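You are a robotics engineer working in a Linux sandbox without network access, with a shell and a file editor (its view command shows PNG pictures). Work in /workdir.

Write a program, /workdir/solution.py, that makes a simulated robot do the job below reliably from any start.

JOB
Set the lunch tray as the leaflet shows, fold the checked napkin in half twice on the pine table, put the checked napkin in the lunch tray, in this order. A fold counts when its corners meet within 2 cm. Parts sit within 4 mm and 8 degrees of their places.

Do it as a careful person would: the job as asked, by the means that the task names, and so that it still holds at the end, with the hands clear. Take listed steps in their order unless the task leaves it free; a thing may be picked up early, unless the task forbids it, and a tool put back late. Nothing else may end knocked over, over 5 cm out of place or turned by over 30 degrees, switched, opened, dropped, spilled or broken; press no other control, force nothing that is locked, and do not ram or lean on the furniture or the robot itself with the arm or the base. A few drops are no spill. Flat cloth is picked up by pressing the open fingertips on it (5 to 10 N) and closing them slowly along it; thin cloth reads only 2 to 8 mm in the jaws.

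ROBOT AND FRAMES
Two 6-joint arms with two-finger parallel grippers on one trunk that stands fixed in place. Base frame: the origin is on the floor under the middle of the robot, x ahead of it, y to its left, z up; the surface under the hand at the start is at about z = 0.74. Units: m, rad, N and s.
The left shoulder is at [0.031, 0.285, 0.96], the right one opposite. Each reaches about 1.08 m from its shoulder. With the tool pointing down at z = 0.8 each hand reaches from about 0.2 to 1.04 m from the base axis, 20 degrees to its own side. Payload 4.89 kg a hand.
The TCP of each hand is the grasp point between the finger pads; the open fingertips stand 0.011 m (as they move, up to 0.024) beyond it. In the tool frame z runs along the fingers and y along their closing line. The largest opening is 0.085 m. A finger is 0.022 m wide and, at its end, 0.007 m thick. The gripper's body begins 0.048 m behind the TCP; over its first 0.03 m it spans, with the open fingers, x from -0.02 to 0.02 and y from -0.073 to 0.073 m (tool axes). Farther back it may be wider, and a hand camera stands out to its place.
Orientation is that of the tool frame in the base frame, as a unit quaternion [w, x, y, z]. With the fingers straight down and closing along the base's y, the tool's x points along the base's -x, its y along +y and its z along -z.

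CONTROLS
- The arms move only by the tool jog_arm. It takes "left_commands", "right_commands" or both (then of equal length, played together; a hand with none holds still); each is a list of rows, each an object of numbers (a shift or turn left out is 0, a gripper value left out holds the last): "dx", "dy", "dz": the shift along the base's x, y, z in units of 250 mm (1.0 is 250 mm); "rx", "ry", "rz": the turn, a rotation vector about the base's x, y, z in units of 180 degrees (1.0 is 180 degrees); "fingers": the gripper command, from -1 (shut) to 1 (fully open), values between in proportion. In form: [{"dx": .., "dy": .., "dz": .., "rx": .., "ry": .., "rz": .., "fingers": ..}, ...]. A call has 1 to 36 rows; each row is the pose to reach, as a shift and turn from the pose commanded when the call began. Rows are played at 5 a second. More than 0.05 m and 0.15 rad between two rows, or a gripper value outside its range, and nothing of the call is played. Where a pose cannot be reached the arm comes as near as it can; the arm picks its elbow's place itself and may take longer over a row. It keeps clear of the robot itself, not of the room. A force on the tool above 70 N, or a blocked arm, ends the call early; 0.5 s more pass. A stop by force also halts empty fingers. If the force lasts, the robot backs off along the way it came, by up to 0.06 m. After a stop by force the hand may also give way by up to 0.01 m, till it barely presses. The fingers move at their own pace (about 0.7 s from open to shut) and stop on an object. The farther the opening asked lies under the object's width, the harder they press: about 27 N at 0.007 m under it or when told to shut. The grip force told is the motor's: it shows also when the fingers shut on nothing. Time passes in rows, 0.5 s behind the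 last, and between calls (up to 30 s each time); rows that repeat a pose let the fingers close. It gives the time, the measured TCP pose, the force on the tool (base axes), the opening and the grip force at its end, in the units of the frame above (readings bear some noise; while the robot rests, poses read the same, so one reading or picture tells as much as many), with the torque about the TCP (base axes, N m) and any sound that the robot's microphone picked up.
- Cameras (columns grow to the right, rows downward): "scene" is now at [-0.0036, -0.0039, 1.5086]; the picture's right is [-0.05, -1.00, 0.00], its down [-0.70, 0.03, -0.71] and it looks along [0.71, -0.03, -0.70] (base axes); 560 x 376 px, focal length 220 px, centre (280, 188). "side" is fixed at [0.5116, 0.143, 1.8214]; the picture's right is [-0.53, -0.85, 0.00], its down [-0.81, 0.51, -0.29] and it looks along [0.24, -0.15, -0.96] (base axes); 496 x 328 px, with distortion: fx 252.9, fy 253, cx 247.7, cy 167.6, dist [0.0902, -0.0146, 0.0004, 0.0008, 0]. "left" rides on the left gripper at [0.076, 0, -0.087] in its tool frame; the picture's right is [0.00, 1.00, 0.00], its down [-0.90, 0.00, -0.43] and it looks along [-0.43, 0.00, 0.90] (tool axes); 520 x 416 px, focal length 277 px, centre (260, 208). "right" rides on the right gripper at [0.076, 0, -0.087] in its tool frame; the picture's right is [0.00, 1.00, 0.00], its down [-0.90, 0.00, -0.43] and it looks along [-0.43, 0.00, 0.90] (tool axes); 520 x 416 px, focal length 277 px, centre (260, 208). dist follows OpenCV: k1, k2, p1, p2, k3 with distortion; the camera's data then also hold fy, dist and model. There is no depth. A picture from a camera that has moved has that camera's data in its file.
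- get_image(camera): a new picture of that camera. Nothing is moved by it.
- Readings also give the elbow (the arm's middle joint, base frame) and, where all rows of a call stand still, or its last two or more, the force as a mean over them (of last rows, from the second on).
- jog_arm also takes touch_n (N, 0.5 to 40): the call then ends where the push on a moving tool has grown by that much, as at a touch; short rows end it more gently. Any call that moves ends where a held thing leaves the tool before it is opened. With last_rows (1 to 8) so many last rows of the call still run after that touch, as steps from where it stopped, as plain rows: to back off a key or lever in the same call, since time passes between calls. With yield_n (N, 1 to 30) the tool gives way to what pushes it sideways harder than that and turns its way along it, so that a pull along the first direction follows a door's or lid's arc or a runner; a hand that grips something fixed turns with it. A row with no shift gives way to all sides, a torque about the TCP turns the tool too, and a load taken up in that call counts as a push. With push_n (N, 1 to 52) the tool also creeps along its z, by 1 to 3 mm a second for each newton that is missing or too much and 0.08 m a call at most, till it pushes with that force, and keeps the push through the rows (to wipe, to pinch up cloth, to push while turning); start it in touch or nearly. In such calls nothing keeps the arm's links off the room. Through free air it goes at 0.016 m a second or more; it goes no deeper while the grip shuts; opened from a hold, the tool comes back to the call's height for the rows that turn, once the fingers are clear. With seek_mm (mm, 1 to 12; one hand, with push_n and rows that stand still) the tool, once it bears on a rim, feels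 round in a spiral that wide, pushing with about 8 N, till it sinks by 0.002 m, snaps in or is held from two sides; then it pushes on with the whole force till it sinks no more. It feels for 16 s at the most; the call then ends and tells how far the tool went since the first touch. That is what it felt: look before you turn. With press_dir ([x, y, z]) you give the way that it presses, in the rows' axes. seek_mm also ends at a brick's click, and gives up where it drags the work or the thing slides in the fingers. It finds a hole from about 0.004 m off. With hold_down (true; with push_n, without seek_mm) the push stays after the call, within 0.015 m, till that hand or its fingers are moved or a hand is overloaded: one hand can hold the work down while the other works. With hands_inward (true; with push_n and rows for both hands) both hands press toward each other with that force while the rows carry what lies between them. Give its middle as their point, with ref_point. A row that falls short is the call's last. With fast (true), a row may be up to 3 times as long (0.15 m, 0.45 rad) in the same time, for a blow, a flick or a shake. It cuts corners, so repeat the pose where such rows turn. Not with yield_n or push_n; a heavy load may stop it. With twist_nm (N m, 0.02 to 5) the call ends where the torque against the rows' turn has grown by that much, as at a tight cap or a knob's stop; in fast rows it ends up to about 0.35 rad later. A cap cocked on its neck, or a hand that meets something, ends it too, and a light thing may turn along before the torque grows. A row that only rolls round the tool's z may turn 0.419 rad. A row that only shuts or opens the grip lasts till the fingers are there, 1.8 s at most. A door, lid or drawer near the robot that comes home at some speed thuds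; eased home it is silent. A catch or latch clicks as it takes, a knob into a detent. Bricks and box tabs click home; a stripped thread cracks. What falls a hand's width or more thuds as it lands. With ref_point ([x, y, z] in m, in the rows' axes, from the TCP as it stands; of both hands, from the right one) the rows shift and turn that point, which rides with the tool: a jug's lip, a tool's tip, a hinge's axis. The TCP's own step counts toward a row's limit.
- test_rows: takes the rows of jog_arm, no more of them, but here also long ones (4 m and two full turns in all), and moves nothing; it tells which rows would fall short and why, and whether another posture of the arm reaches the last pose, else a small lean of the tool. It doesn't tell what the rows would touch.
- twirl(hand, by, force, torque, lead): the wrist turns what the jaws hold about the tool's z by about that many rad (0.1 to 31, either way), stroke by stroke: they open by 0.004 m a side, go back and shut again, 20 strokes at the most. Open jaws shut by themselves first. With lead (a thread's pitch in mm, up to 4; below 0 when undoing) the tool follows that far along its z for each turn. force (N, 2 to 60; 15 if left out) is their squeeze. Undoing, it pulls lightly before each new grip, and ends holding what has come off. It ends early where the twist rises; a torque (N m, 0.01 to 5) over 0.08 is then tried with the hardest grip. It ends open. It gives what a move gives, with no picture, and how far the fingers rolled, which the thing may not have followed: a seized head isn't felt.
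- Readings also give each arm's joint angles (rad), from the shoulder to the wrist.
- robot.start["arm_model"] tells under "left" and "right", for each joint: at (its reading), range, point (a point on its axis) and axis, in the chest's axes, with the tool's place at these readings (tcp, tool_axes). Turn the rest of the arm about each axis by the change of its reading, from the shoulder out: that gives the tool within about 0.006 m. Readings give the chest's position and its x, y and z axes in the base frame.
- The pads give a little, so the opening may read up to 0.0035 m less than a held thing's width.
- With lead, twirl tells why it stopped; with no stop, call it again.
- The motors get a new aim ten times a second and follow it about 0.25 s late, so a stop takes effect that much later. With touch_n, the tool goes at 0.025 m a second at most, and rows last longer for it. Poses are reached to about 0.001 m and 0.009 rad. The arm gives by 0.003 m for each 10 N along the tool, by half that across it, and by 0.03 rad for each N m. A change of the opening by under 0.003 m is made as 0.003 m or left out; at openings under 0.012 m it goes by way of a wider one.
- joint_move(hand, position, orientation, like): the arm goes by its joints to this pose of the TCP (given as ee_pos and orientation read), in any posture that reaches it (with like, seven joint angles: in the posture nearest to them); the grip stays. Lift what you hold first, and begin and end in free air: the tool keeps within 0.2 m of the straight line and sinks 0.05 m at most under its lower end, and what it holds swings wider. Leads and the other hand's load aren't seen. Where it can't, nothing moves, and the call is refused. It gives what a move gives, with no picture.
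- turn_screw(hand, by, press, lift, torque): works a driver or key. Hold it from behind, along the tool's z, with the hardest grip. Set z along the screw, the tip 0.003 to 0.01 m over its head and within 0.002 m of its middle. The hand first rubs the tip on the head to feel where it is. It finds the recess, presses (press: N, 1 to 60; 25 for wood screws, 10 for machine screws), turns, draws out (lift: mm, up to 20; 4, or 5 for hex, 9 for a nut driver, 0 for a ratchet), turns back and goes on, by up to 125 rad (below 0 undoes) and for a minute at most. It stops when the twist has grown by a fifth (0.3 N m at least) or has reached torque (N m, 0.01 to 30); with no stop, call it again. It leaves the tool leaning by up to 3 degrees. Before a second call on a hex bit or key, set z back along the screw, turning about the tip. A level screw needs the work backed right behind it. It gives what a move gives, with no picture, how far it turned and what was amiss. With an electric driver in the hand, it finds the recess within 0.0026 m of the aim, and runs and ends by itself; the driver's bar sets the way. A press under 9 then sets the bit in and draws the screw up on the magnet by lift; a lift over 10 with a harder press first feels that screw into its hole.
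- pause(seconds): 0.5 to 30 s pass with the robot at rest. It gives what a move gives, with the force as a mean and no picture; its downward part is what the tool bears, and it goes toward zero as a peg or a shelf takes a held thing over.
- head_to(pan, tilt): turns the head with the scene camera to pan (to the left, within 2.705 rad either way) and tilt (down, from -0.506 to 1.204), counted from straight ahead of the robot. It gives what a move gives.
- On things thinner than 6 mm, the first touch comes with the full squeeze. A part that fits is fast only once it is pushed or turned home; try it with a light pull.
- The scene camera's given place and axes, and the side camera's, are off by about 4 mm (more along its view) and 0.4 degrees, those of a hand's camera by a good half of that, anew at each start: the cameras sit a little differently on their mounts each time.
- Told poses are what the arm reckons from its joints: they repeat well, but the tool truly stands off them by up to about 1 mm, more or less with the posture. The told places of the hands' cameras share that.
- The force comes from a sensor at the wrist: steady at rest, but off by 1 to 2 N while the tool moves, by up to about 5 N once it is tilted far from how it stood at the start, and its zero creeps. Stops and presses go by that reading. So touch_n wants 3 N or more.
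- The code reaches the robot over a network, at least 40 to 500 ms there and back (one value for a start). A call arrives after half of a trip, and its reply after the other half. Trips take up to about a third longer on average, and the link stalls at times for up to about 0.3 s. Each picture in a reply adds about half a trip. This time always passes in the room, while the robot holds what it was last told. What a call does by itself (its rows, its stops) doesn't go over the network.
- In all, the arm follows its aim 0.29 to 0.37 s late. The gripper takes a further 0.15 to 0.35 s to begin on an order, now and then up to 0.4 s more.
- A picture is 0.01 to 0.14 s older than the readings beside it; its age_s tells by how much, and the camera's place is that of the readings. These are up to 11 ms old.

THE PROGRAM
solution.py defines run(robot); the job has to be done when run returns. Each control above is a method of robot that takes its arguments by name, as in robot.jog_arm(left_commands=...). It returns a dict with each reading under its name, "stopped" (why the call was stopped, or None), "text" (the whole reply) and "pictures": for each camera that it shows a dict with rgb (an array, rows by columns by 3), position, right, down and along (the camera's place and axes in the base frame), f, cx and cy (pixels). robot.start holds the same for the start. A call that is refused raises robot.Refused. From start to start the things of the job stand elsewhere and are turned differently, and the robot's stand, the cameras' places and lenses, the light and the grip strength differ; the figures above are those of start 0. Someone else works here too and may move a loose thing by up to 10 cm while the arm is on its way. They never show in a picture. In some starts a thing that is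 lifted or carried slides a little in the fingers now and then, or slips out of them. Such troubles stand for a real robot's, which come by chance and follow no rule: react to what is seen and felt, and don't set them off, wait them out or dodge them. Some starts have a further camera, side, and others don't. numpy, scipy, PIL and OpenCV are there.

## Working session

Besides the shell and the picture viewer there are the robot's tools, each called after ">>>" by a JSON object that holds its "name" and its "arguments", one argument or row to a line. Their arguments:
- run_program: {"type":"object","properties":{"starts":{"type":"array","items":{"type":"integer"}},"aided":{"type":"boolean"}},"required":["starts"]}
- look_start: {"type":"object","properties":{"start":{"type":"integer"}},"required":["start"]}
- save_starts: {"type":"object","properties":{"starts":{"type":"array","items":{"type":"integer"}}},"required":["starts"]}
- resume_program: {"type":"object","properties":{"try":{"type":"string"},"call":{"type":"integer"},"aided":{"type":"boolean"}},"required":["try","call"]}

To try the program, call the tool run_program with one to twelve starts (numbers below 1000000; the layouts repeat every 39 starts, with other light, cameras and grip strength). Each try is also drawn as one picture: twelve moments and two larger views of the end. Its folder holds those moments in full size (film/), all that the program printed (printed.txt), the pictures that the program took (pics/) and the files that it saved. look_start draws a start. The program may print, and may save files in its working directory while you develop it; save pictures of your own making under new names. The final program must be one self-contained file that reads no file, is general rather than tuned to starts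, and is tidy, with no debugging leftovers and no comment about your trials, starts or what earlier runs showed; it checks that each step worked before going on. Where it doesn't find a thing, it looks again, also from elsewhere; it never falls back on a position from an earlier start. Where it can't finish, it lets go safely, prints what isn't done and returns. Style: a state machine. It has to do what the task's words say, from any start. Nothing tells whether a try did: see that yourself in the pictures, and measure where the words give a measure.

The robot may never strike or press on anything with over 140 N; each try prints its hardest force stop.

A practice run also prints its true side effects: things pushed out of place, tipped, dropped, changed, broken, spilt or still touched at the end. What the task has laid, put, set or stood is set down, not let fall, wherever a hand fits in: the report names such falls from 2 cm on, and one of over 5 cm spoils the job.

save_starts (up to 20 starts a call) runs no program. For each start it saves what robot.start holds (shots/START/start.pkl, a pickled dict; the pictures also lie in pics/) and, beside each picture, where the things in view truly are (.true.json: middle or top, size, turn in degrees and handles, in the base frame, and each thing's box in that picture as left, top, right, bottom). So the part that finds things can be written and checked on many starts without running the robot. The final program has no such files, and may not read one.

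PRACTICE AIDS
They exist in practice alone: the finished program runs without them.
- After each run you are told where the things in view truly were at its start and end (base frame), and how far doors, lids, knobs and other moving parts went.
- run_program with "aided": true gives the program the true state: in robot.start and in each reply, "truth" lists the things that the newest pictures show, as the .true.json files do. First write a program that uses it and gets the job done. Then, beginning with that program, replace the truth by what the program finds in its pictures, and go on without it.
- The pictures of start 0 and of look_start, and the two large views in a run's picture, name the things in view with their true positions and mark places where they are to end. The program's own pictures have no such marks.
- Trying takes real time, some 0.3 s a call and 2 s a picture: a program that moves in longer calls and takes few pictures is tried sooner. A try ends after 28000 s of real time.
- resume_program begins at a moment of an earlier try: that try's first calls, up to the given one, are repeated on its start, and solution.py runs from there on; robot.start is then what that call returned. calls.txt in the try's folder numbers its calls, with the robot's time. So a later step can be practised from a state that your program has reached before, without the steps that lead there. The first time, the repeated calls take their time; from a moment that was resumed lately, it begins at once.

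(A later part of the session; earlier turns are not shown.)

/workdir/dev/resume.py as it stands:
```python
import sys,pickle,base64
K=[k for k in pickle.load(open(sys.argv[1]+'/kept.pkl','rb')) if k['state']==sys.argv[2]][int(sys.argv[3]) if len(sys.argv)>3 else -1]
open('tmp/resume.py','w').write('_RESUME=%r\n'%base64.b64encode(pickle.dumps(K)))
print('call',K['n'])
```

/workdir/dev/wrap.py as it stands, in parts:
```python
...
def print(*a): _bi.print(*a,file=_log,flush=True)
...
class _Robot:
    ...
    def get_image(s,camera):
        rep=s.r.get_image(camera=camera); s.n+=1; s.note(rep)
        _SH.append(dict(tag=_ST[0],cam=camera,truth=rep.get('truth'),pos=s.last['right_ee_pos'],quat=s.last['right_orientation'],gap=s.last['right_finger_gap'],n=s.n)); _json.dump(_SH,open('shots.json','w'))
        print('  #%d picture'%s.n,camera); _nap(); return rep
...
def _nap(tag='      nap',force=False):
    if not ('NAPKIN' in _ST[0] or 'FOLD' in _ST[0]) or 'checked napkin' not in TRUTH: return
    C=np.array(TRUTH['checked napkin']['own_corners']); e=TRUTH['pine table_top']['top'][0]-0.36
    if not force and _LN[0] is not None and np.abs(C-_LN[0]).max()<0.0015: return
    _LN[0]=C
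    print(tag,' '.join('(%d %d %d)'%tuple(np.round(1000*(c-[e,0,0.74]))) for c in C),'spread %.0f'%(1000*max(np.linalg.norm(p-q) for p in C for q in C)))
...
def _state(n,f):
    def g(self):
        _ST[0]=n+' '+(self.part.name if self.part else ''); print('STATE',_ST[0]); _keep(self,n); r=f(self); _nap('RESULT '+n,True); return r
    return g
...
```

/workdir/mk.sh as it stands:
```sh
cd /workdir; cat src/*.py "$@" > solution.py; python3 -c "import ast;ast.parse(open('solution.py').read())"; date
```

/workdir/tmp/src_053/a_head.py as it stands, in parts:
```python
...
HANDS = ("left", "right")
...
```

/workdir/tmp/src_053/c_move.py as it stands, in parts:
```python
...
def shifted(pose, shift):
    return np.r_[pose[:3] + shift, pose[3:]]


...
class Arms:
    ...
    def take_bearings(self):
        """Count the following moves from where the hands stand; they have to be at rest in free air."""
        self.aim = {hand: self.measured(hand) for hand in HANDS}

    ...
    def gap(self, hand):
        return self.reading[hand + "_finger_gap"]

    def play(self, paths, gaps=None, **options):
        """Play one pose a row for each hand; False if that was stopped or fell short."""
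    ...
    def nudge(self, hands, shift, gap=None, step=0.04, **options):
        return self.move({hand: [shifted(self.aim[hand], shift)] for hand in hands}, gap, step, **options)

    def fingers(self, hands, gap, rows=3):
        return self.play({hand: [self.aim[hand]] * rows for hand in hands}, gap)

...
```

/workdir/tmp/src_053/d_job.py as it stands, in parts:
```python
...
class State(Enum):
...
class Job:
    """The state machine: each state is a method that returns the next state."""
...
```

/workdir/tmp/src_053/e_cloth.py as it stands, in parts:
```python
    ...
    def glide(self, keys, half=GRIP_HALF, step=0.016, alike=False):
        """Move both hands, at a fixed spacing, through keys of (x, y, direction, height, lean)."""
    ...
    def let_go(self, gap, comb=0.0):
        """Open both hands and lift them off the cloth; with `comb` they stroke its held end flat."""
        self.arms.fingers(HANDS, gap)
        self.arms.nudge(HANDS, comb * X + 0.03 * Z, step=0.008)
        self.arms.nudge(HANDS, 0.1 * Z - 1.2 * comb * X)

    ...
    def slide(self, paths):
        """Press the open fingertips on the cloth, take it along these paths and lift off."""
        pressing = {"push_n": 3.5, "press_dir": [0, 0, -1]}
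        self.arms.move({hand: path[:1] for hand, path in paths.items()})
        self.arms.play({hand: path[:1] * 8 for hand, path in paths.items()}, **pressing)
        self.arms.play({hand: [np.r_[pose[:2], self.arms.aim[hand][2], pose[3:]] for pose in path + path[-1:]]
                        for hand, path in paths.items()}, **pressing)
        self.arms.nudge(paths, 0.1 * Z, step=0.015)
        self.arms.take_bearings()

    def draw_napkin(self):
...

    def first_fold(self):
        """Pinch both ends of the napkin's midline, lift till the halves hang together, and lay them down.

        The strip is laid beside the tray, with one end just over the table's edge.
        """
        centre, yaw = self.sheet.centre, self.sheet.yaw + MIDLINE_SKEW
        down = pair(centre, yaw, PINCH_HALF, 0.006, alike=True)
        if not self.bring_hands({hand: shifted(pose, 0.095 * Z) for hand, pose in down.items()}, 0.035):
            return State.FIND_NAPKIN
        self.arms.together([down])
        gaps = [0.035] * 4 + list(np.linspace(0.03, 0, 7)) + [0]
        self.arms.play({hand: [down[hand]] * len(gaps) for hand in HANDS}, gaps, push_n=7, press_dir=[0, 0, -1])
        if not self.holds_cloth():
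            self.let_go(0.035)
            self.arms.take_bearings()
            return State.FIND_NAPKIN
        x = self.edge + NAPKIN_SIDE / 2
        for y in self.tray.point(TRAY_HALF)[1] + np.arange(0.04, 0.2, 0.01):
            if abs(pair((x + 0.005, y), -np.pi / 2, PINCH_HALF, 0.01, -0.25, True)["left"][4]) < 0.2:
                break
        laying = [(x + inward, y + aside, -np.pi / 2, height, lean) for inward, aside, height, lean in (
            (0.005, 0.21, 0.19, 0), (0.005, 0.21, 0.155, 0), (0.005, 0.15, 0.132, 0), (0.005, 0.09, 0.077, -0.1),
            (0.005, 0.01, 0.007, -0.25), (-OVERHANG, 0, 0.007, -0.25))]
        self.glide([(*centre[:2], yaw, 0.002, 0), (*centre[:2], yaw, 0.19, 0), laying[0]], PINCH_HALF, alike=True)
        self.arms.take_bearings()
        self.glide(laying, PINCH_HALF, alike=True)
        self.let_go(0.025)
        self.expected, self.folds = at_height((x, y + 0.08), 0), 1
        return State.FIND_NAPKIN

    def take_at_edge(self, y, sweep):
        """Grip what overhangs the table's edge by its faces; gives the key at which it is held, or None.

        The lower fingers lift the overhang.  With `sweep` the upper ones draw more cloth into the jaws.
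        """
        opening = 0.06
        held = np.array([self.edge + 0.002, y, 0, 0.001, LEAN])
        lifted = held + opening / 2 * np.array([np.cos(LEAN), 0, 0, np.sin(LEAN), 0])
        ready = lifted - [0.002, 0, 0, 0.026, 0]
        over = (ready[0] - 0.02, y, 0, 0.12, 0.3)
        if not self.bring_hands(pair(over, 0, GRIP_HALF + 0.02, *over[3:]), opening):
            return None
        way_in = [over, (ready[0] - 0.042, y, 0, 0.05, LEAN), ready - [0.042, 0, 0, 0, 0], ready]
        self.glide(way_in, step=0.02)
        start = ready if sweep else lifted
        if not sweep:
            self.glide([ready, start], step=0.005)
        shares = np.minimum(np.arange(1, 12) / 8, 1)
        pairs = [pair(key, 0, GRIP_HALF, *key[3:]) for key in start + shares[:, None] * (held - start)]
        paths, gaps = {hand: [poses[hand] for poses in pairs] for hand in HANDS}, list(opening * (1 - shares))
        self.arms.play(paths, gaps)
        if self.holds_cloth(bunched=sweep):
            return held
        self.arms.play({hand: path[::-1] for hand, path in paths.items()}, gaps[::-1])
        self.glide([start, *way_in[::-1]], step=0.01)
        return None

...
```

View /workdir/tmp/m.png

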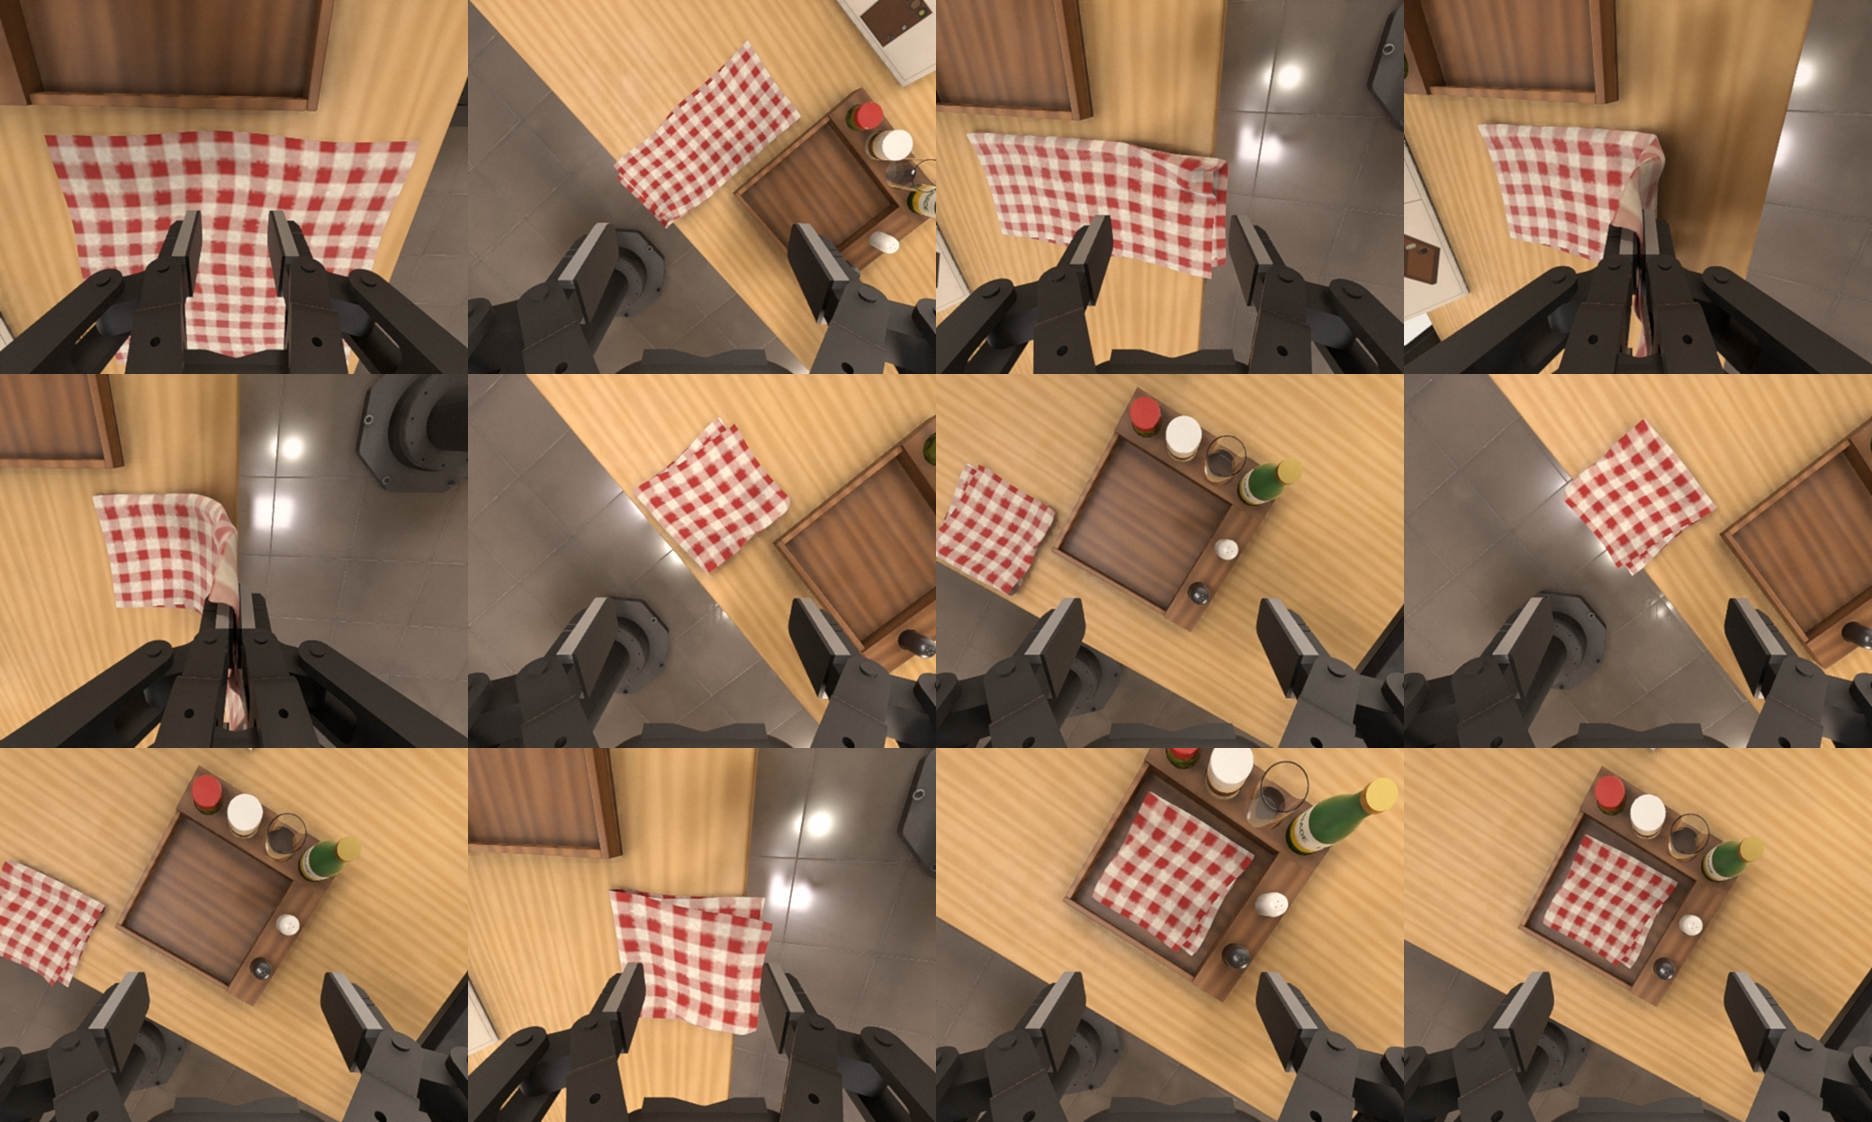

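```bash
cd /workdir && python3 - <<'EOF'
import sys,glob; sys.path.insert(0,'dev')
from PIL import Image
ims=[]
for s in (3011,3012,3014):
    F=sorted(glob.glob('runs/053_start%d/pics/*right.png'%s))
    ims.append(Image.open(F[-10]).convert('RGB').crop((20,100,380,340)).resize((720,480),Image.BICUBIC))
    if s==3011: ims.append(Image.open(F[-11]).convert('RGB').crop((100,30,460,270)).resize((720,480),Image.BICUBIC))
W=Image.new('RGB',(1440,960))
for k,i in enumerate(ims): W.paste(i,(k%2*720,k//2*480))
W.save('tmp/m.png')
EOF
sed -n 112,150p runs/053_start3011/calls.txt | tr '\n' ';'; cp solution.py tmp/final_053.py; sh mk.sh dev/wrap.py
```

```text
112 251.0 s jog_arm;113 251.3 s get_image;114 259.9 s jog_arm;115 261.3 s jog_arm;116 261.6 s get_image;117 265.8 s jog_arm;118 267.6 s jog_arm;119 274.1 s jog_arm;120 282.2 s jog_arm;121 288.3 s jog_arm;122 290.5 s jog_arm;123 292.6 s jog_arm;124 294.4 s jog_arm;125 299.0 s jog_arm;126 304.6 s jog_arm;127 304.9 s get_image;128 313.2 s jog_arm;129 313.6 s get_image;130 318.2 s jog_arm;131 321.8 s jog_arm;132 325.0 s jog_arm;133 328.0 s jog_arm;134 328.4 s get_image;135 331.6 s jog_arm;136 331.9 s get_image;137 337.5 s jog_arm;138 339.5 s jog_arm;139 341.5 s jog_arm;140 343.3 s jog_arm;141 347.5 s jog_arm;142 355.7 s jog_arm;143 356.0 s get_image;144 359.2 s jog_arm;145 359.5 s get_image;146 364.8 s jog_arm;147 366.6 s jog_arm;148 369.3 s jog_arm;149 377.5 s jog_arm;150 380.3 s jog_arm;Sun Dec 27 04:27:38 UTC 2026
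```

View /workdir/tmp/m.png

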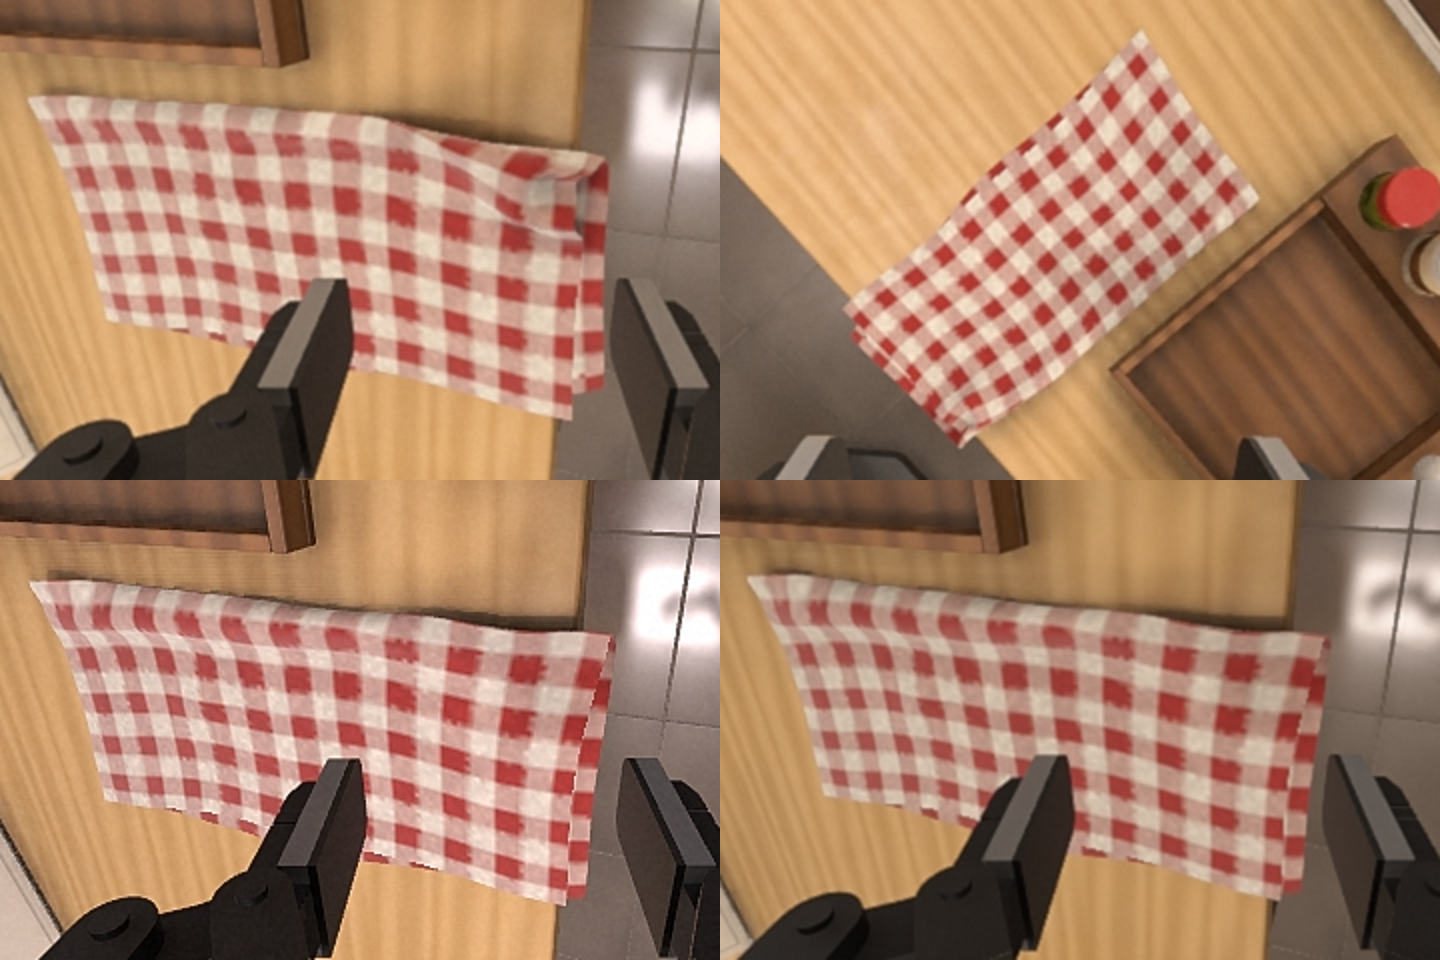

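>>> {"name": "run_program", "arguments": {
  "starts": [3011],
  "aided": true
}}

```text
start 3011: the program ran to its end; ended at 445 s after 172 calls; force stops 0; side effects: none; picture: runs/054_start3011/film.png
truly, at the start (base frame, m): olive jar middle [0.846, -0.286, 0.766], turned 148.0 degrees; tiramisu jar middle [0.658, 0.0, 0.771], turned -97.0 degrees; small glass middle [0.692, -0.254, 0.777], turned 95.0 degrees; lemonade bottle middle [0.729, -0.342, 0.809], turned -99.0 degrees; salt cellar middle [0.943, -0.252, 0.768], turned -84.0 degrees; pepper pot middle [0.605, -0.19, 0.768], turned 132.0 degrees; checked napkin middle [0.782, 0.301, 0.74], its own corners [[0.617, 0.468, 0.741], [0.616, 0.145, 0.741], [0.939, 0.139, 0.741], [0.939, 0.462, 0.741]], 100% lying open; pine table top [0.942, 0.18, 0.74], turned -90.0 degrees; lunch tray top [0.813, -0.023, 0.746], turned -90.0 degrees; lunch tray middle [0.844, -0.045, 0.754], turned -90.0 degrees
truly, at the end (base frame, m): olive jar middle [0.949, 0.048, 0.772], turned 123.0 degrees; tiramisu jar middle [0.948, -0.011, 0.777], turned -69.0 degrees; small glass middle [0.949, -0.076, 0.783], turned 146.0 degrees; lemonade bottle middle [0.949, -0.138, 0.815], turned -84.0 degrees; salt cellar middle [0.849, -0.148, 0.774], turned -76.0 degrees; pepper pot middle [0.77, -0.15, 0.774], turned 134.0 degrees; checked napkin middle [0.81, -0.023, 0.749], its own corners [[0.727, -0.105, 0.748], [0.734, -0.103, 0.749], [0.739, -0.103, 0.75], [0.736, -0.096, 0.747]], 27% lying open; pine table top [0.942, 0.18, 0.74], turned -90.0 degrees; lunch tray top [0.813, -0.023, 0.746], turned -90.0 degrees; lunch tray middle [0.844, -0.045, 0.754], turned -90.0 degrees
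```

```bash
cd /workdir && sed -n '/STATE FIRST_FOLD/,/RESULT FIRST/p' runs/054_start3011/log.txt | cut -c1-200; echo; for d in runs/043_* runs/050_*; do sed -n '/STATE FIRST_FOLD/,/RESULT FIRST/p' $d/log.txt | grep -A5 push_n | grep "  #" | head -3 | grep -o " g0\.[0-9]*" | tr '\n' ' '; echo; done; python3 dev/resume.py runs/054_start3011 FIRST_FOLD
python3 - <<'EOF'
import textwrap
s=open('/workdir/src/e_cloth.py').read()
a=s.index('    def first_fold'); b=s.index('    def take_at_edge')
body=textwrap.dedent(s[a:b])
i=body.index('    down = pair'); j=body.index('    x = self.edge + NAPKIN')
body=body[:i]+'''    self.arms.take_bearings(); print('GAPS',self.arms.gap('left'),self.arms.gap('right')); _nap(force=True)
    def pics():
        self.robot.get_image(camera='right'); self.robot.get_image(camera='scene')
    pics()
'''+body[j:]
body=body.replace("    self.arms.take_bearings()\n    self.glide(laying","    pics(); self.arms.take_bearings()\n    self.glide(laying").replace("    self.let_go(0.025)\n","    pics(); self.arms.fingers(HANDS,0.025); pics(); self.arms.nudge(HANDS,0.03*Z,step=0.008); pics(); self.arms.nudge(HANDS,0.1*Z); pics()\n    return State.DONE\n")
open('/workdir/dev/exp24.py','w').write('\n'+body+'Job.first_fold=_state("FIRST_FOLD",first_fold)\n')
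EOF
sh mk.sh dev/wrap.py dev/exp24.py tmp/resume.py
```

```text
STATE FIRST_FOLD 
  #112 t256 r36 [0.7678, 0.1357, 0.8652] F[0.1, -0.2, 0.6] g0.0353  
  #113 t257 r1 [0.7676, 0.1353, 0.8647] F[0.5, 0.1, 0.8] g0.0353  
  #114 picture right
    still_there True
  #115 t261 l15 [0.7596, 0.421, 0.8646] F[-0.7, -0.9, -0.5] g0.0353  
  #116 t263 l4 [0.7592, 0.4209, 0.7701] F[-0.6, -0.7, 0.1] g0.0353 r4 [0.7675, 0.1351, 0.7694] F[0.8, -0.1, 0.6] g0.0353  
  #117 t267 l12 [0.7596, 0.4213, 0.7655] F[0.1, -1.1, 7.0] g0.0019 r12 [0.7677, 0.1353, 0.7656] F[-0.6, -0.1, 7.0] g0.0019 {'push_n': 7, 'press_dir': [0, 0, -1]} 
      nap (33 436 1) (42 112 1) (331 115 1) (320 438 1) spread 438
  #118 t276 l36 [0.8919, 0.3355, 0.9503] F[-1.6, -0.8, -0.2] g0.0019 r36 [0.6035, 0.332, 0.9499] F[1.4, 0.3, 0.5] g0.0019  
      nap (330 341 40) (11 347 42) (3 328 37) (317 333 40) spread 327
  #119 t277 l1 [0.8919, 0.3356, 0.9502] F[-1.5, -0.6, -0.3] g0.0019 r1 [0.6036, 0.3321, 0.9497] F[1.3, 0.0, 0.7] g0.0019  
      nap (330 341 40) (11 349 42) (3 331 37) (318 334 40) spread 327
  #120 t283 l25 [0.8766, 0.1196, 0.7707] F[-1.7, -1.4, -1.0] g0.0019 r25 [0.5902, 0.1195, 0.7698] F[1.6, 0.2, 1.5] g0.0019  
      nap (316 271 2) (-7 271 2) (-16 267 -4) (306 264 1) spread 332
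  #121 t285 l3 [0.8763, 0.1197, 0.7706] F[-0.7, -1.5, -0.9] g0.0247 r3 [0.5901, 0.1195, 0.7699] F[0.6, 0.2, 1.3] g0.0247  
  #122 t287 l5 [0.8769, 0.1195, 0.8003] F[-0.6, -1.5, -1.7] g0.0247 r5 [0.59, 0.1195, 0.8006] F[0.3, 0.4, 0.8] g0.0247  
  #123 t289 l4 [0.8765, 0.1192, 0.9012] F[-0.6, -1.4, -1.8] g0.0247 r4 [0.59, 0.1194, 0.9007] F[0.4, -0.6, 0.8] g0.0247  
RESULT FIRST_FOLD (317 271 2) (-7 271 2) (-16 267 -3) (306 264 1) spread 333

 g0.0020  g0.0016  g0.0020  g0.0016  g0.0020  g0.0016 
 g0.0020  g0.0016  g0.0020  g0.0016  g0.0020  g0.0020 
 g0.0027  g0.0021  g0.0021  g0.0021  g0.0021  g0.0021 
 g0.0020  g0.0020  g0.0020  g0.0015  g0.0020  g0.0015 

 g0.0019  g0.0019  g0.0019  g0.0019  g0.0019  g0.0019 
 g0.0020  g0.0016  g0.0016  g0.0020  g0.0016  g0.0020 
 g0.0019  g0.0015  g0.0019  g0.0015  g0.0019  g0.0019 
 g0.0019  g0.0019  g0.0019  g0.0019  g0.0019  g0.0019 
 g0.0020  g0.0040  g0.0020  g0.0020  g0.0020  g0.0020 
 g0.0023  g0.0021  g0.0023  g0.0021  g0.0023  g0.0021 
 g0.0021  g0.0035  g0.0021  g0.0021  g0.0021  g0.0021 
 g0.0043  g0.0019  g0.0019  g0.0016  g0.0019  g0.0019 
 g0.0020  g0.0020  g0.0020  g0.0020  g0.0020  g0.0020 
 g0.0016  g0.0016  g0.0016  g0.0019  g0.0016  g0.0019 
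 g0.0019  g0.0019  g0.0019  g0.0019  g0.0019  g0.0019 
call 111
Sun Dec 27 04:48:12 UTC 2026
```

>>> {"name": "resume_program", "arguments": {
  "try": "053_start3011",
  "call": 119,
  "aided": true
}}

```text
start 3011: the program ran to its end; ended at 302 s after 18 calls; force stops 0; side effects: none; picture: runs/055_start3011/film.png
truly, at the start (base frame, m): olive jar middle [0.846, -0.286, 0.766], turned 148.0 degrees; tiramisu jar middle [0.658, 0.0, 0.771], turned -97.0 degrees; small glass middle [0.692, -0.254, 0.777], turned 95.0 degrees; lemonade bottle middle [0.729, -0.342, 0.809], turned -99.0 degrees; salt cellar middle [0.943, -0.252, 0.768], turned -84.0 degrees; pepper pot middle [0.605, -0.19, 0.768], turned 132.0 degrees; checked napkin middle [0.782, 0.301, 0.74], its own corners [[0.617, 0.468, 0.741], [0.616, 0.145, 0.741], [0.939, 0.139, 0.741], [0.939, 0.462, 0.741]], 100% lying open; pine table top [0.942, 0.18, 0.74], turned -90.0 degrees; lunch tray top [0.813, -0.023, 0.746], turned -90.0 degrees; lunch tray middle [0.844, -0.045, 0.754], turned -90.0 degrees
truly, at the end (base frame, m): olive jar middle [0.948, 0.049, 0.772], turned 122.0 degrees; tiramisu jar middle [0.948, -0.012, 0.777], turned -69.0 degrees; small glass middle [0.949, -0.075, 0.783], turned 146.0 degrees; lemonade bottle middle [0.949, -0.138, 0.815], turned -84.0 degrees; salt cellar middle [0.849, -0.148, 0.774], turned -76.0 degrees; pepper pot middle [0.77, -0.149, 0.774], turned 134.0 degrees; checked napkin middle [0.726, 0.188, 0.742], its own corners [[0.896, 0.271, 0.741], [0.573, 0.268, 0.741], [0.558, 0.248, 0.733], [0.88, 0.268, 0.741]], 53% lying open; pine table top [0.942, 0.18, 0.74], turned -90.0 degrees; lunch tray top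 [0.813, -0.023, 0.746], turned -90.0 degrees; lunch tray middle [0.844, -0.045, 0.754], turned -90.0 degrees; leaflet middle [1.142, 0.246, 0.873], turned -89.0 degrees
```

```bash
cd /workdir && cut -c1-200 runs/055_start3011/log.txt | grep -v picture; ls runs/055_start3011/pics/*.png
```

```text
TUNE {}
STATE SURVEY 
STATE FIRST_FOLD 
GAPS 0.0019 0.0019
      nap (33 436 1) (40 112 1) (328 113 1) (321 436 1) spread 437
  #114 t283 l36 [0.8926, 0.3356, 0.95] F[-1.9, -0.5, -0.7] g0.0019 r36 [0.6032, 0.3313, 0.9494] F[1.6, -0.1, 0.6] g0.0019  
      nap (330 340 39) (8 356 46) (-5 345 56) (316 329 39) spread 335
  #115 t285 l1 [0.8924, 0.3356, 0.95] F[-1.8, -0.5, -0.9] g0.0019 r1 [0.6032, 0.3314, 0.9497] F[1.5, -0.2, 0.6] g0.0019  
      nap (330 338 38) (8 357 46) (-5 346 56) (316 328 39) spread 336
  #118 t292 l25 [0.8758, 0.1198, 0.7702] F[-1.7, -1.4, -1.3] g0.0019 r25 [0.5902, 0.1198, 0.7704] F[1.2, 0.5, 1.7] g0.0019  
      nap (314 271 1) (-9 268 1) (-25 248 -1) (298 268 1) spread 340
  #121 t295 l3 [0.8758, 0.1198, 0.7702] F[-0.9, -1.4, -1.2] g0.0247 r3 [0.5892, 0.1199, 0.7706] F[0.8, 0.5, 1.2] g0.0247  
      nap (314 271 1) (-9 268 1) (-24 248 -6) (298 268 1) spread 339
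  #124 t298 l5 [0.8758, 0.12, 0.8004] F[-0.6, -1.2, -0.8] g0.0247 r5 [0.5897, 0.1198, 0.8007] F[0.4, 0.1, 0.9] g0.0247  
  #127 t301 l4 [0.8761, 0.1196, 0.9001] F[-0.8, -1.7, -1.5] g0.0247 r4 [0.5896, 0.1201, 0.9005] F[0.3, -0.5, 1.1] g0.0247  
RESULT FIRST_FOLD (314 271 1) (-9 268 1) (-24 248 -7) (298 268 1) spread 339
END
runs/055_start3011/pics/149_right.png
runs/055_start3011/pics/150_scene.png
runs/055_start3011/pics/153_right.png
runs/055_start3011/pics/154_scene.png
runs/055_start3011/pics/156_right.png
runs/055_start3011/pics/157_scene.png
runs/055_start3011/pics/159_right.png
runs/055_start3011/pics/160_scene.png
runs/055_start3011/pics/162_right.png
runs/055_start3011/pics/163_scene.png
runs/055_start3011/pics/165_right.png
runs/055_start3011/pics/166_scene.png
```

```bash
cd /workdir && python3 - <<'EOF'
import glob
from PIL import Image
R=sorted(glob.glob('runs/055_start3011/pics/1*right.png'))[:4]; S=sorted(glob.glob('runs/055_start3011/pics/1*scene.png'))[:4]
W=Image.new('RGB',(4*480,384+400))
for k,(r,s) in enumerate(zip(R,S)):
    W.paste(Image.open(r).convert('RGB').resize((480,384)),(k*480,0))
    W.paste(Image.open(s).convert('RGB').crop((130,130,310,280)).resize((480,400),Image.BICUBIC),(k*480,384))
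W.save('tmp/m.png')
EOF
for d in runs/043_* runs/050_* runs/041_* runs/042_* runs/035_*; do sed -n '/STATE FIRST_FOLD/,/RESULT FIRST/p' $d/log.txt | grep -A4 push_n | grep nap | head -2 | cut -c11-80 | tr '\n' '|'; echo; done
```

```text
(33 337 1) (39 13 1) (329 13 1) (320 336 1) spread 439|(329 307 39) (10 324 43) (6 309 36) (316 299 39) spread 323|
(33 285 1) (40 -38 1) (331 -36 1) (320 287 1) spread 438|(330 316 40) (9 331 43) (8 317 35) (317 305 41) spread 322|
(32 436 1) (41 113 1) (330 114 1) (321 438 1) spread 439|(329 341 40) (8 351 42) (1 339 36) (317 335 41) spread 328|
(29 260 1) (172 -30 1) (434 92 1) (290 382 1) spread 438|(332 187 40) (9 186 39) (-2 171 39) (320 184 42) spread 334|

(143 397 1) (36 92 1) (309 -10 1) (414 296 1) spread 440|(334 186 40) (10 183 37) (1 174 39) (323 184 42) spread 333|
(106 355 1) (75 33 1) (362 0 1) (391 322 1) spread 438|(332 187 39) (8 184 39) (-1 169 41) (321 185 41) spread 333|
(137 463 1) (54 150 1) (333 70 1) (414 383 1) spread 439|(331 292 39) (8 282 39) (-1 271 40) (322 282 41) spread 333|
(154 416 1) (56 107 1) (330 14 1) (426 323 1) spread 439|(334 223 40) (11 210 35) (2 202 36) (324 215 42) spread 333|
(121 389 1) (97 66 1) (386 38 1) (408 361 1) spread 440|(337 235 40) (14 234 36) (3 229 37) (326 225 42) spread 334|
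(81 310 1) (113 -11 1) (402 12 1) (368 334 1) spread 438|(331 187 38) (9 184 37) (-2 172 38) (318 176 41) spread 333|
(53 472 1) (65 148 1) (355 154 1) (339 477 1) spread 439|(332 323 43) (10 331 37) (0 324 39) (322 320 43) spread 332|
(68 310 1) (47 -13 1) (336 -39 1) (358 284 1) spread 440|(326 286 38) (5 299 43) (-4 278 38) (317 278 37) spread 330|
(109 562 1) (56 242 1) (343 190 1) (393 509 1) spread 439|(332 339 38) (8 336 37) (-2 331 37) (320 336 40) spread 334|
(135 475 1) (82 156 1) (368 103 1) (417 423 1) spread 439|(331 280 42) (8 285 40) (-3 271 41) (319 278 41) spread 334|
(35 334 1) (44 11 1) (333 12 1) (324 336 1) spread 439|(334 240 40) (11 229 38) (1 226 39) (324 232 42) spread 333|
(69 310 1) (48 -13 1) (336 -38 1) (356 285 1) spread 439|(331 292 41) (9 276 40) (-1 263 39) (319 277 40) spread 333|
(115 562 1) (59 244 1) (344 188 1) (396 508 1) spread 439|(334 327 43) (11 332 36) (2 322 38) (324 325 44) spread 332|
(34 387 1) (40 63 1) (331 63 1) (323 386 1) spread 440|(334 306 41) (12 309 41) (3 301 37) (322 297 41) spread 331|
(35 287 1) (41 -36 1) (331 -37 1) (323 287 1) spread 439|(334 309 43) (12 307 41) (6 300 37) (321 298 41) spread 328|
(77 230 1) (150 -86 1) (433 -27 1) (359 288 1) spread 439|(334 144 40) (11 131 37) (0 127 38) (322 134 41) spread 334|
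(104 349 1) (67 28 1) (354 -12 1) (390 309 1) spread 439|(332 207 39) (8 201 37) (-1 192 39) (319 199 41) spread 333|
(105 347 1) (74 24 1) (344 -13 1) (389 308 1) spread 432|(326 200 40) (8 224 55) (-4 189 46) (318 198 42) spread 330|
(29 262 1) (169 -30 1) (434 92 1) (290 382 1) spread 439|(336 186 40) (13 191 35) (2 187 35) (323 172 42) spread 334|
(32 437 1) (38 113 1) (330 115 1) (318 439 1) spread 439|(333 340 40) (10 342 39) (2 327 36) (323 329 41) spread 331|
(45 393 1) (41 69 1) (333 63 1) (332 386 1) spread 438|(330 238 42) (9 246 53) (1 235 43) (323 228 41) spread 329|

(40 294 1) (48 -29 1) (337 -29 1) (329 295 1) spread 439|(333 336 40) (12 331 42) (5 318 38) (319 325 39) spread 328|
(77 229 1) (150 -87 1) (433 -28 1) (359 287 1) spread 439|(330 168 39) (8 166 39) (-2 150 39) (319 162 41) spread 332|
(81 452 1) (53 130 1) (340 99 1) (367 421 1) spread 438|(336 270 41) (13 260 38) (2 250 40) (323 264 42) spread 335|
(34 336 1) (42 13 1) (333 14 1) (322 338 1) spread 439|(331 264 39) (8 260 37) (-2 248 38) (320 260 41) spread 333|
(46 331 1) (66 9 1) (356 22 1) (332 345 1) spread 438|(331 322 45) (12 352 46) (11 334 38) (318 320 45) spread 320|
(32 387 1) (43 64 1) (333 68 1) (319 391 1) spread 439|(336 314 40) (15 317 38) (8 304 37) (322 303 42) spread 328|
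(27 437 1) (47 114 1) (337 127 1) (314 450 1) spread 438|(330 361 40) (13 390 45) (4 373 39) (323 352 42) spread 326|
(48 408 1) (87 88 1) (376 117 1) (335 438 1) spread 438|(329 267 40) (7 271 39) (-3 254 39) (318 262 42) spread 332|
(83 431 1) (104 108 1) (394 121 1) (370 444 1) spread 439|(333 307 43) (9 313 38) (0 307 39) (321 293 45) spread 333|
(95 456 1) (50 136 1) (335 89 1) (380 410 1) spread 439|(333 320 39) (10 310 38) (0 301 40) (322 309 41) spread 334|
(104 350 1) (66 28 1) (354 -11 1) (390 310 1) spread 439|(331 237 39) (8 235 38) (-1 225 38) (320 231 41) spread 332|
```

View /workdir/tmp/m.png

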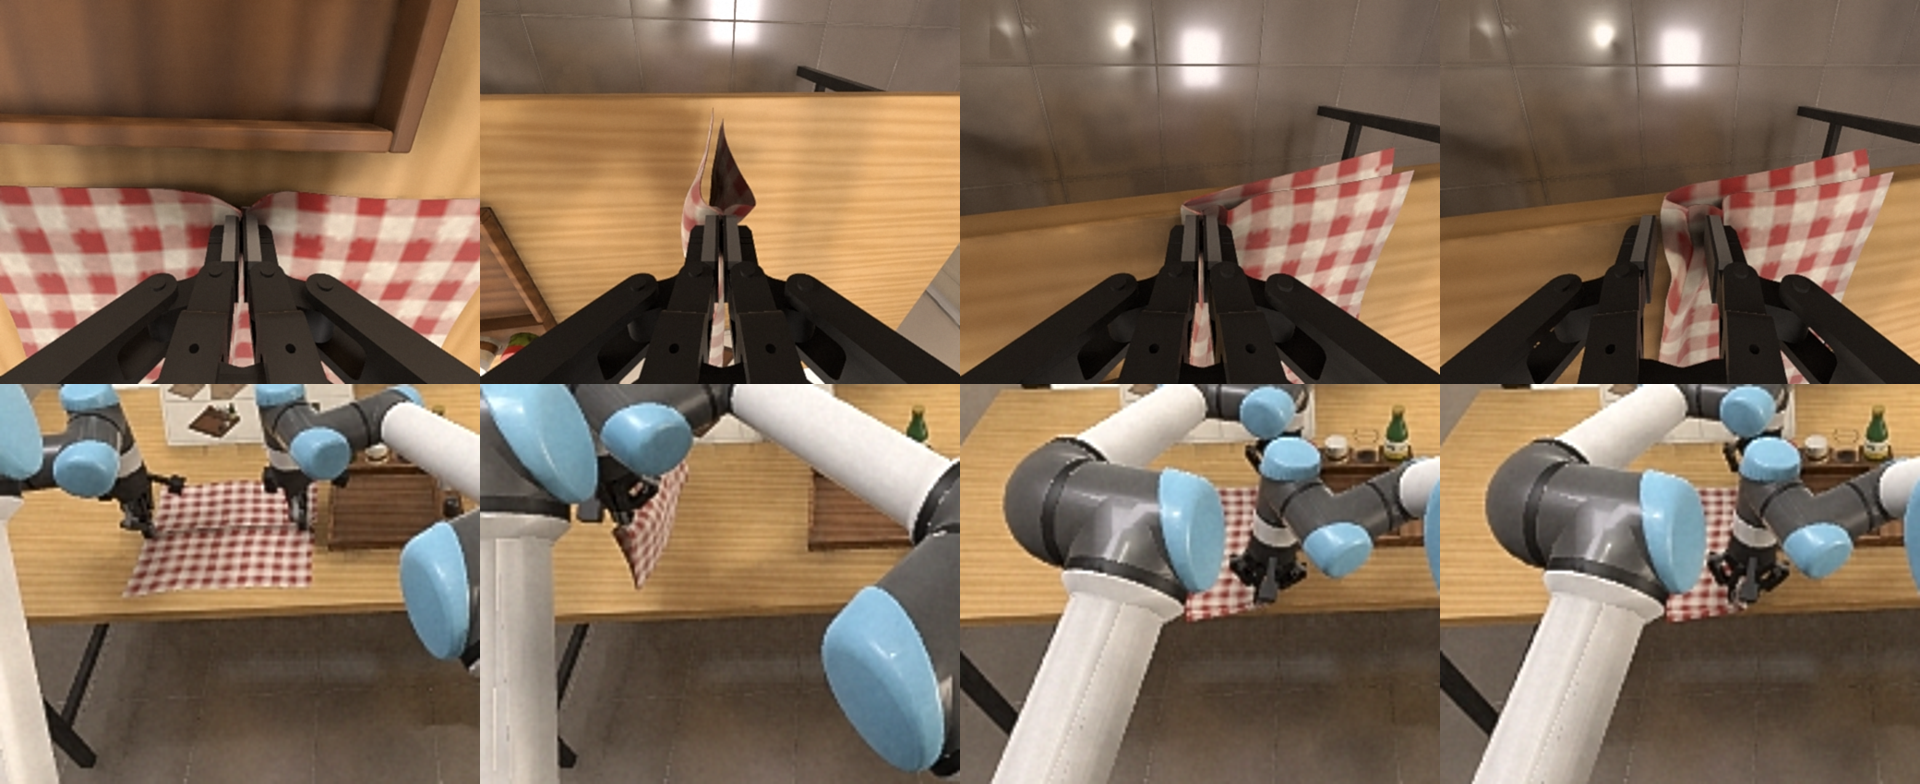

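```bash
cd /workdir && cat > dev/exp25.py <<'EOF'

def first_fold(self):
    self.arms.take_bearings(); print('HANDS',self.arms.aim); _nap(force=True)
    down={h:self.arms.aim[h].copy() for h in HANDS}
    for h in HANDS: down[h]=shifted(down[h],np.array(TUNE.get('sh',[0,0,0]))*0.001)
    def pics(): self.robot.get_image(camera='right')
    pics()
    o=TUNE.get('open',0.035)
    gaps=[o]*4+list(np.linspace(o-0.005,0,7))+[0]
    self.arms.play({hand:[down[hand]]*len(gaps) for hand in HANDS},gaps,push_n=7,press_dir=[0,0,-1])
    pics()
    for dz in (0.012,0.015,0.025,0.04,0.05,0.05):
        self.arms.nudge(HANDS,dz*Z,step=0.016); pics()
    return State.DONE
Job.first_fold=_state("FIRST_FOLD",first_fold)
EOF
sh mk.sh dev/wrap.py dev/exp25.py tmp/resume.py; grep -B3 -A3 "RESULT FIND_NAPKIN" runs/054_start3011/log.txt | grep -v "  #" | head -12 | cut -c1-150
```

```text
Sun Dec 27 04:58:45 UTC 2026
    sheet Sheet([[617, 469], [618, 149], [936, 145], [939, 462]] L0.3200 W0.3187 yaw-0.017 fill0.92) 0
RESULT FIND_NAPKIN (35 468 1) (34 145 1) (357 139 1) (357 462 1) spread 460
STATE DRAW_NAPKIN 
--
    sheet Sheet([[599, 436], [608, 116], [926, 121], [920, 439]] L0.3198 W0.3195 yaw0.013 fill0.92) 0
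RESULT FIND_NAPKIN (16 434 1) (25 111 1) (348 115 1) (337 439 1) spread 460
STATE FIRST_FOLD 
--
    sheet Sheet([[586, 274], [586, 114], [889, 113], [899, 272]] L0.3082 W0.1599 yaw-0.004 fill0.93) 1
RESULT FIND_NAPKIN (317 271 2) (-7 271 2) (-16 267 -3) (306 264 1) spread 333
STATE SECOND_FOLD 
--
```

>>> {"name": "resume_program", "arguments": {
  "try": "053_start3011",
  "call": 118,
  "aided": true
}}

```text
start 3011: the program ran to its end; ended at 292 s after 15 calls; force stops 0; side effects: lunch napkin is still touched; picture: runs/056_start3011/film.png
truly, at the start (base frame, m): olive jar middle [0.846, -0.286, 0.766], turned 148.0 degrees; tiramisu jar middle [0.658, 0.0, 0.771], turned -97.0 degrees; small glass middle [0.692, -0.254, 0.777], turned 95.0 degrees; lemonade bottle middle [0.729, -0.342, 0.809], turned -99.0 degrees; salt cellar middle [0.943, -0.252, 0.768], turned -84.0 degrees; pepper pot middle [0.605, -0.19, 0.768], turned 132.0 degrees; checked napkin middle [0.782, 0.301, 0.74], its own corners [[0.617, 0.468, 0.741], [0.616, 0.145, 0.741], [0.939, 0.139, 0.741], [0.939, 0.462, 0.741]], 100% lying open; pine table top [0.942, 0.18, 0.74], turned -90.0 degrees; lunch tray top [0.813, -0.023, 0.746], turned -90.0 degrees; lunch tray middle [0.844, -0.045, 0.754], turned -90.0 degrees
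truly, at the end (base frame, m): olive jar middle [0.948, 0.049, 0.772], turned 122.0 degrees; tiramisu jar middle [0.948, -0.012, 0.777], turned -69.0 degrees; small glass middle [0.949, -0.075, 0.783], turned 146.0 degrees; lemonade bottle middle [0.949, -0.138, 0.815], turned -84.0 degrees; salt cellar middle [0.849, -0.148, 0.774], turned -76.0 degrees; pepper pot middle [0.77, -0.149, 0.774], turned 134.0 degrees; checked napkin middle [0.763, 0.272, 0.856], its own corners [[0.76, 0.442, 0.782], [0.758, 0.119, 0.774], [0.769, 0.113, 0.775], [0.768, 0.435, 0.785]], 6% lying open; pine table top [0.942, 0.18, 0.74], turned -90.0 degrees; lunch tray top [0.813, -0.023, 0.746], turned -90.0 degrees; lunch tray middle [0.844, -0.045, 0.754], turned -90.0 degrees; leaflet middle [1.142, 0.246, 0.873], turned -89.0 degrees
```

```bash
cd /workdir && cut -c1-200 runs/056_start3011/log.txt | grep -v picture; cat > dev/hem.py <<'EOF'
import glob,sys
from PIL import Image
rows=[sorted(f for f in glob.glob('runs/%s_*/pics/*right.png'%r) if '/000' not in f)[-8:] for r in sys.argv[1:]]
W=Image.new('RGB',(4*450,2*len(rows)*380))
for j,R in enumerate(rows):
  for k,r in enumerate(R): W.paste(Image.open(r).convert('RGB').crop((170,150,350,302)).resize((450,380),Image.BICUBIC),(k%4*450,(2*j+k//4)*380))
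W.save('tmp/m.png')
EOF
python3 dev/hem.py 056
```

```text
TUNE {}
STATE SURVEY 
STATE FIRST_FOLD 
HANDS {'left': array([ 0.7588,  0.4198,  0.7696,  4.7294, -0.0057, -0.0028]), 'right': array([ 0.7653,  0.1335,  0.7698,  4.7322,  0.0056, -0.0029])}
      nap (16 434 1) (22 111 1) (346 113 1) (338 436 1) spread 460
  #113 t278 l12 [0.7592, 0.4199, 0.7653] F[-0.1, -1.1, 7.2] g0.0019 r12 [0.7657, 0.1344, 0.7654] F[-0.5, -0.8, 7.5] g0.0019 {'push_n': 7, 'press_dir': [0, 0, -1]} 
      nap (33 436 1) (40 113 1) (329 113 1) (321 436 1) spread 438
  #115 t280 l2 [0.7582, 0.42, 0.7735] F[-0.5, -0.8, -0.8] g0.0019 r2 [0.7648, 0.134, 0.7734] F[0.1, 0.5, 0.7] g0.0019  
      nap (31 436 1) (37 113 1) (329 113 1) (319 437 1) spread 439
  #117 t282 l2 [0.7588, 0.4201, 0.7885] F[-0.2, -1.2, -0.8] g0.0019 r2 [0.7649, 0.134, 0.7887] F[0.6, 0.1, 0.1] g0.0019  
      nap (35 437 1) (41 113 1) (325 113 1) (315 437 1) spread 435
  #119 t284 l3 [0.7587, 0.4201, 0.8132] F[-0.4, -0.7, -0.8] g0.0019 r3 [0.7651, 0.1342, 0.8135] F[0.7, 0.2, 0.5] g0.0019  
      nap (50 437 1) (55 114 1) (312 113 1) (302 437 1) spread 417
  #121 t287 l4 [0.7587, 0.42, 0.8538] F[-0.8, -1.1, -1.2] g0.0019 r4 [0.7652, 0.1343, 0.8537] F[0.5, 0.3, -0.2] g0.0019  
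      nap (83 437 1) (90 114 1) (280 113 1) (269 436 1) spread 379
  #123 t289 l5 [0.7582, 0.4199, 0.9033] F[-0.9, -1.1, -1.0] g0.0019 r5 [0.7652, 0.1343, 0.9033] F[0.7, 0.4, 0.3] g0.0019  
      nap (142 436 1) (145 118 1) (221 111 1) (212 434 1) spread 334
  #125 t292 l5 [0.7585, 0.4196, 0.953] F[-0.8, -1.7, -1.0] g0.0019 r5 [0.7638, 0.1331, 0.9469] F[0.9, 0.4, 0.4] g0.0019  
      nap (169 442 42) (174 119 34) (186 113 35) (183 435 44) spread 330
   SHORT ('left', array([-0.0007, -0.0003, -0.0043, -0.    ,  0.0028, -0.0029])) ('right', array([-0.0019, -0.0013, -0.0105, -0.    , -0.0028,  0.0029])) ['right hand out of reach, approached as far a
      nap (173 442 42) (178 119 34) (188 113 35) (186 435 45) spread 329
RESULT FIRST_FOLD (173 442 42) (178 119 34) (188 113 35) (186 435 45) spread 329
END
```

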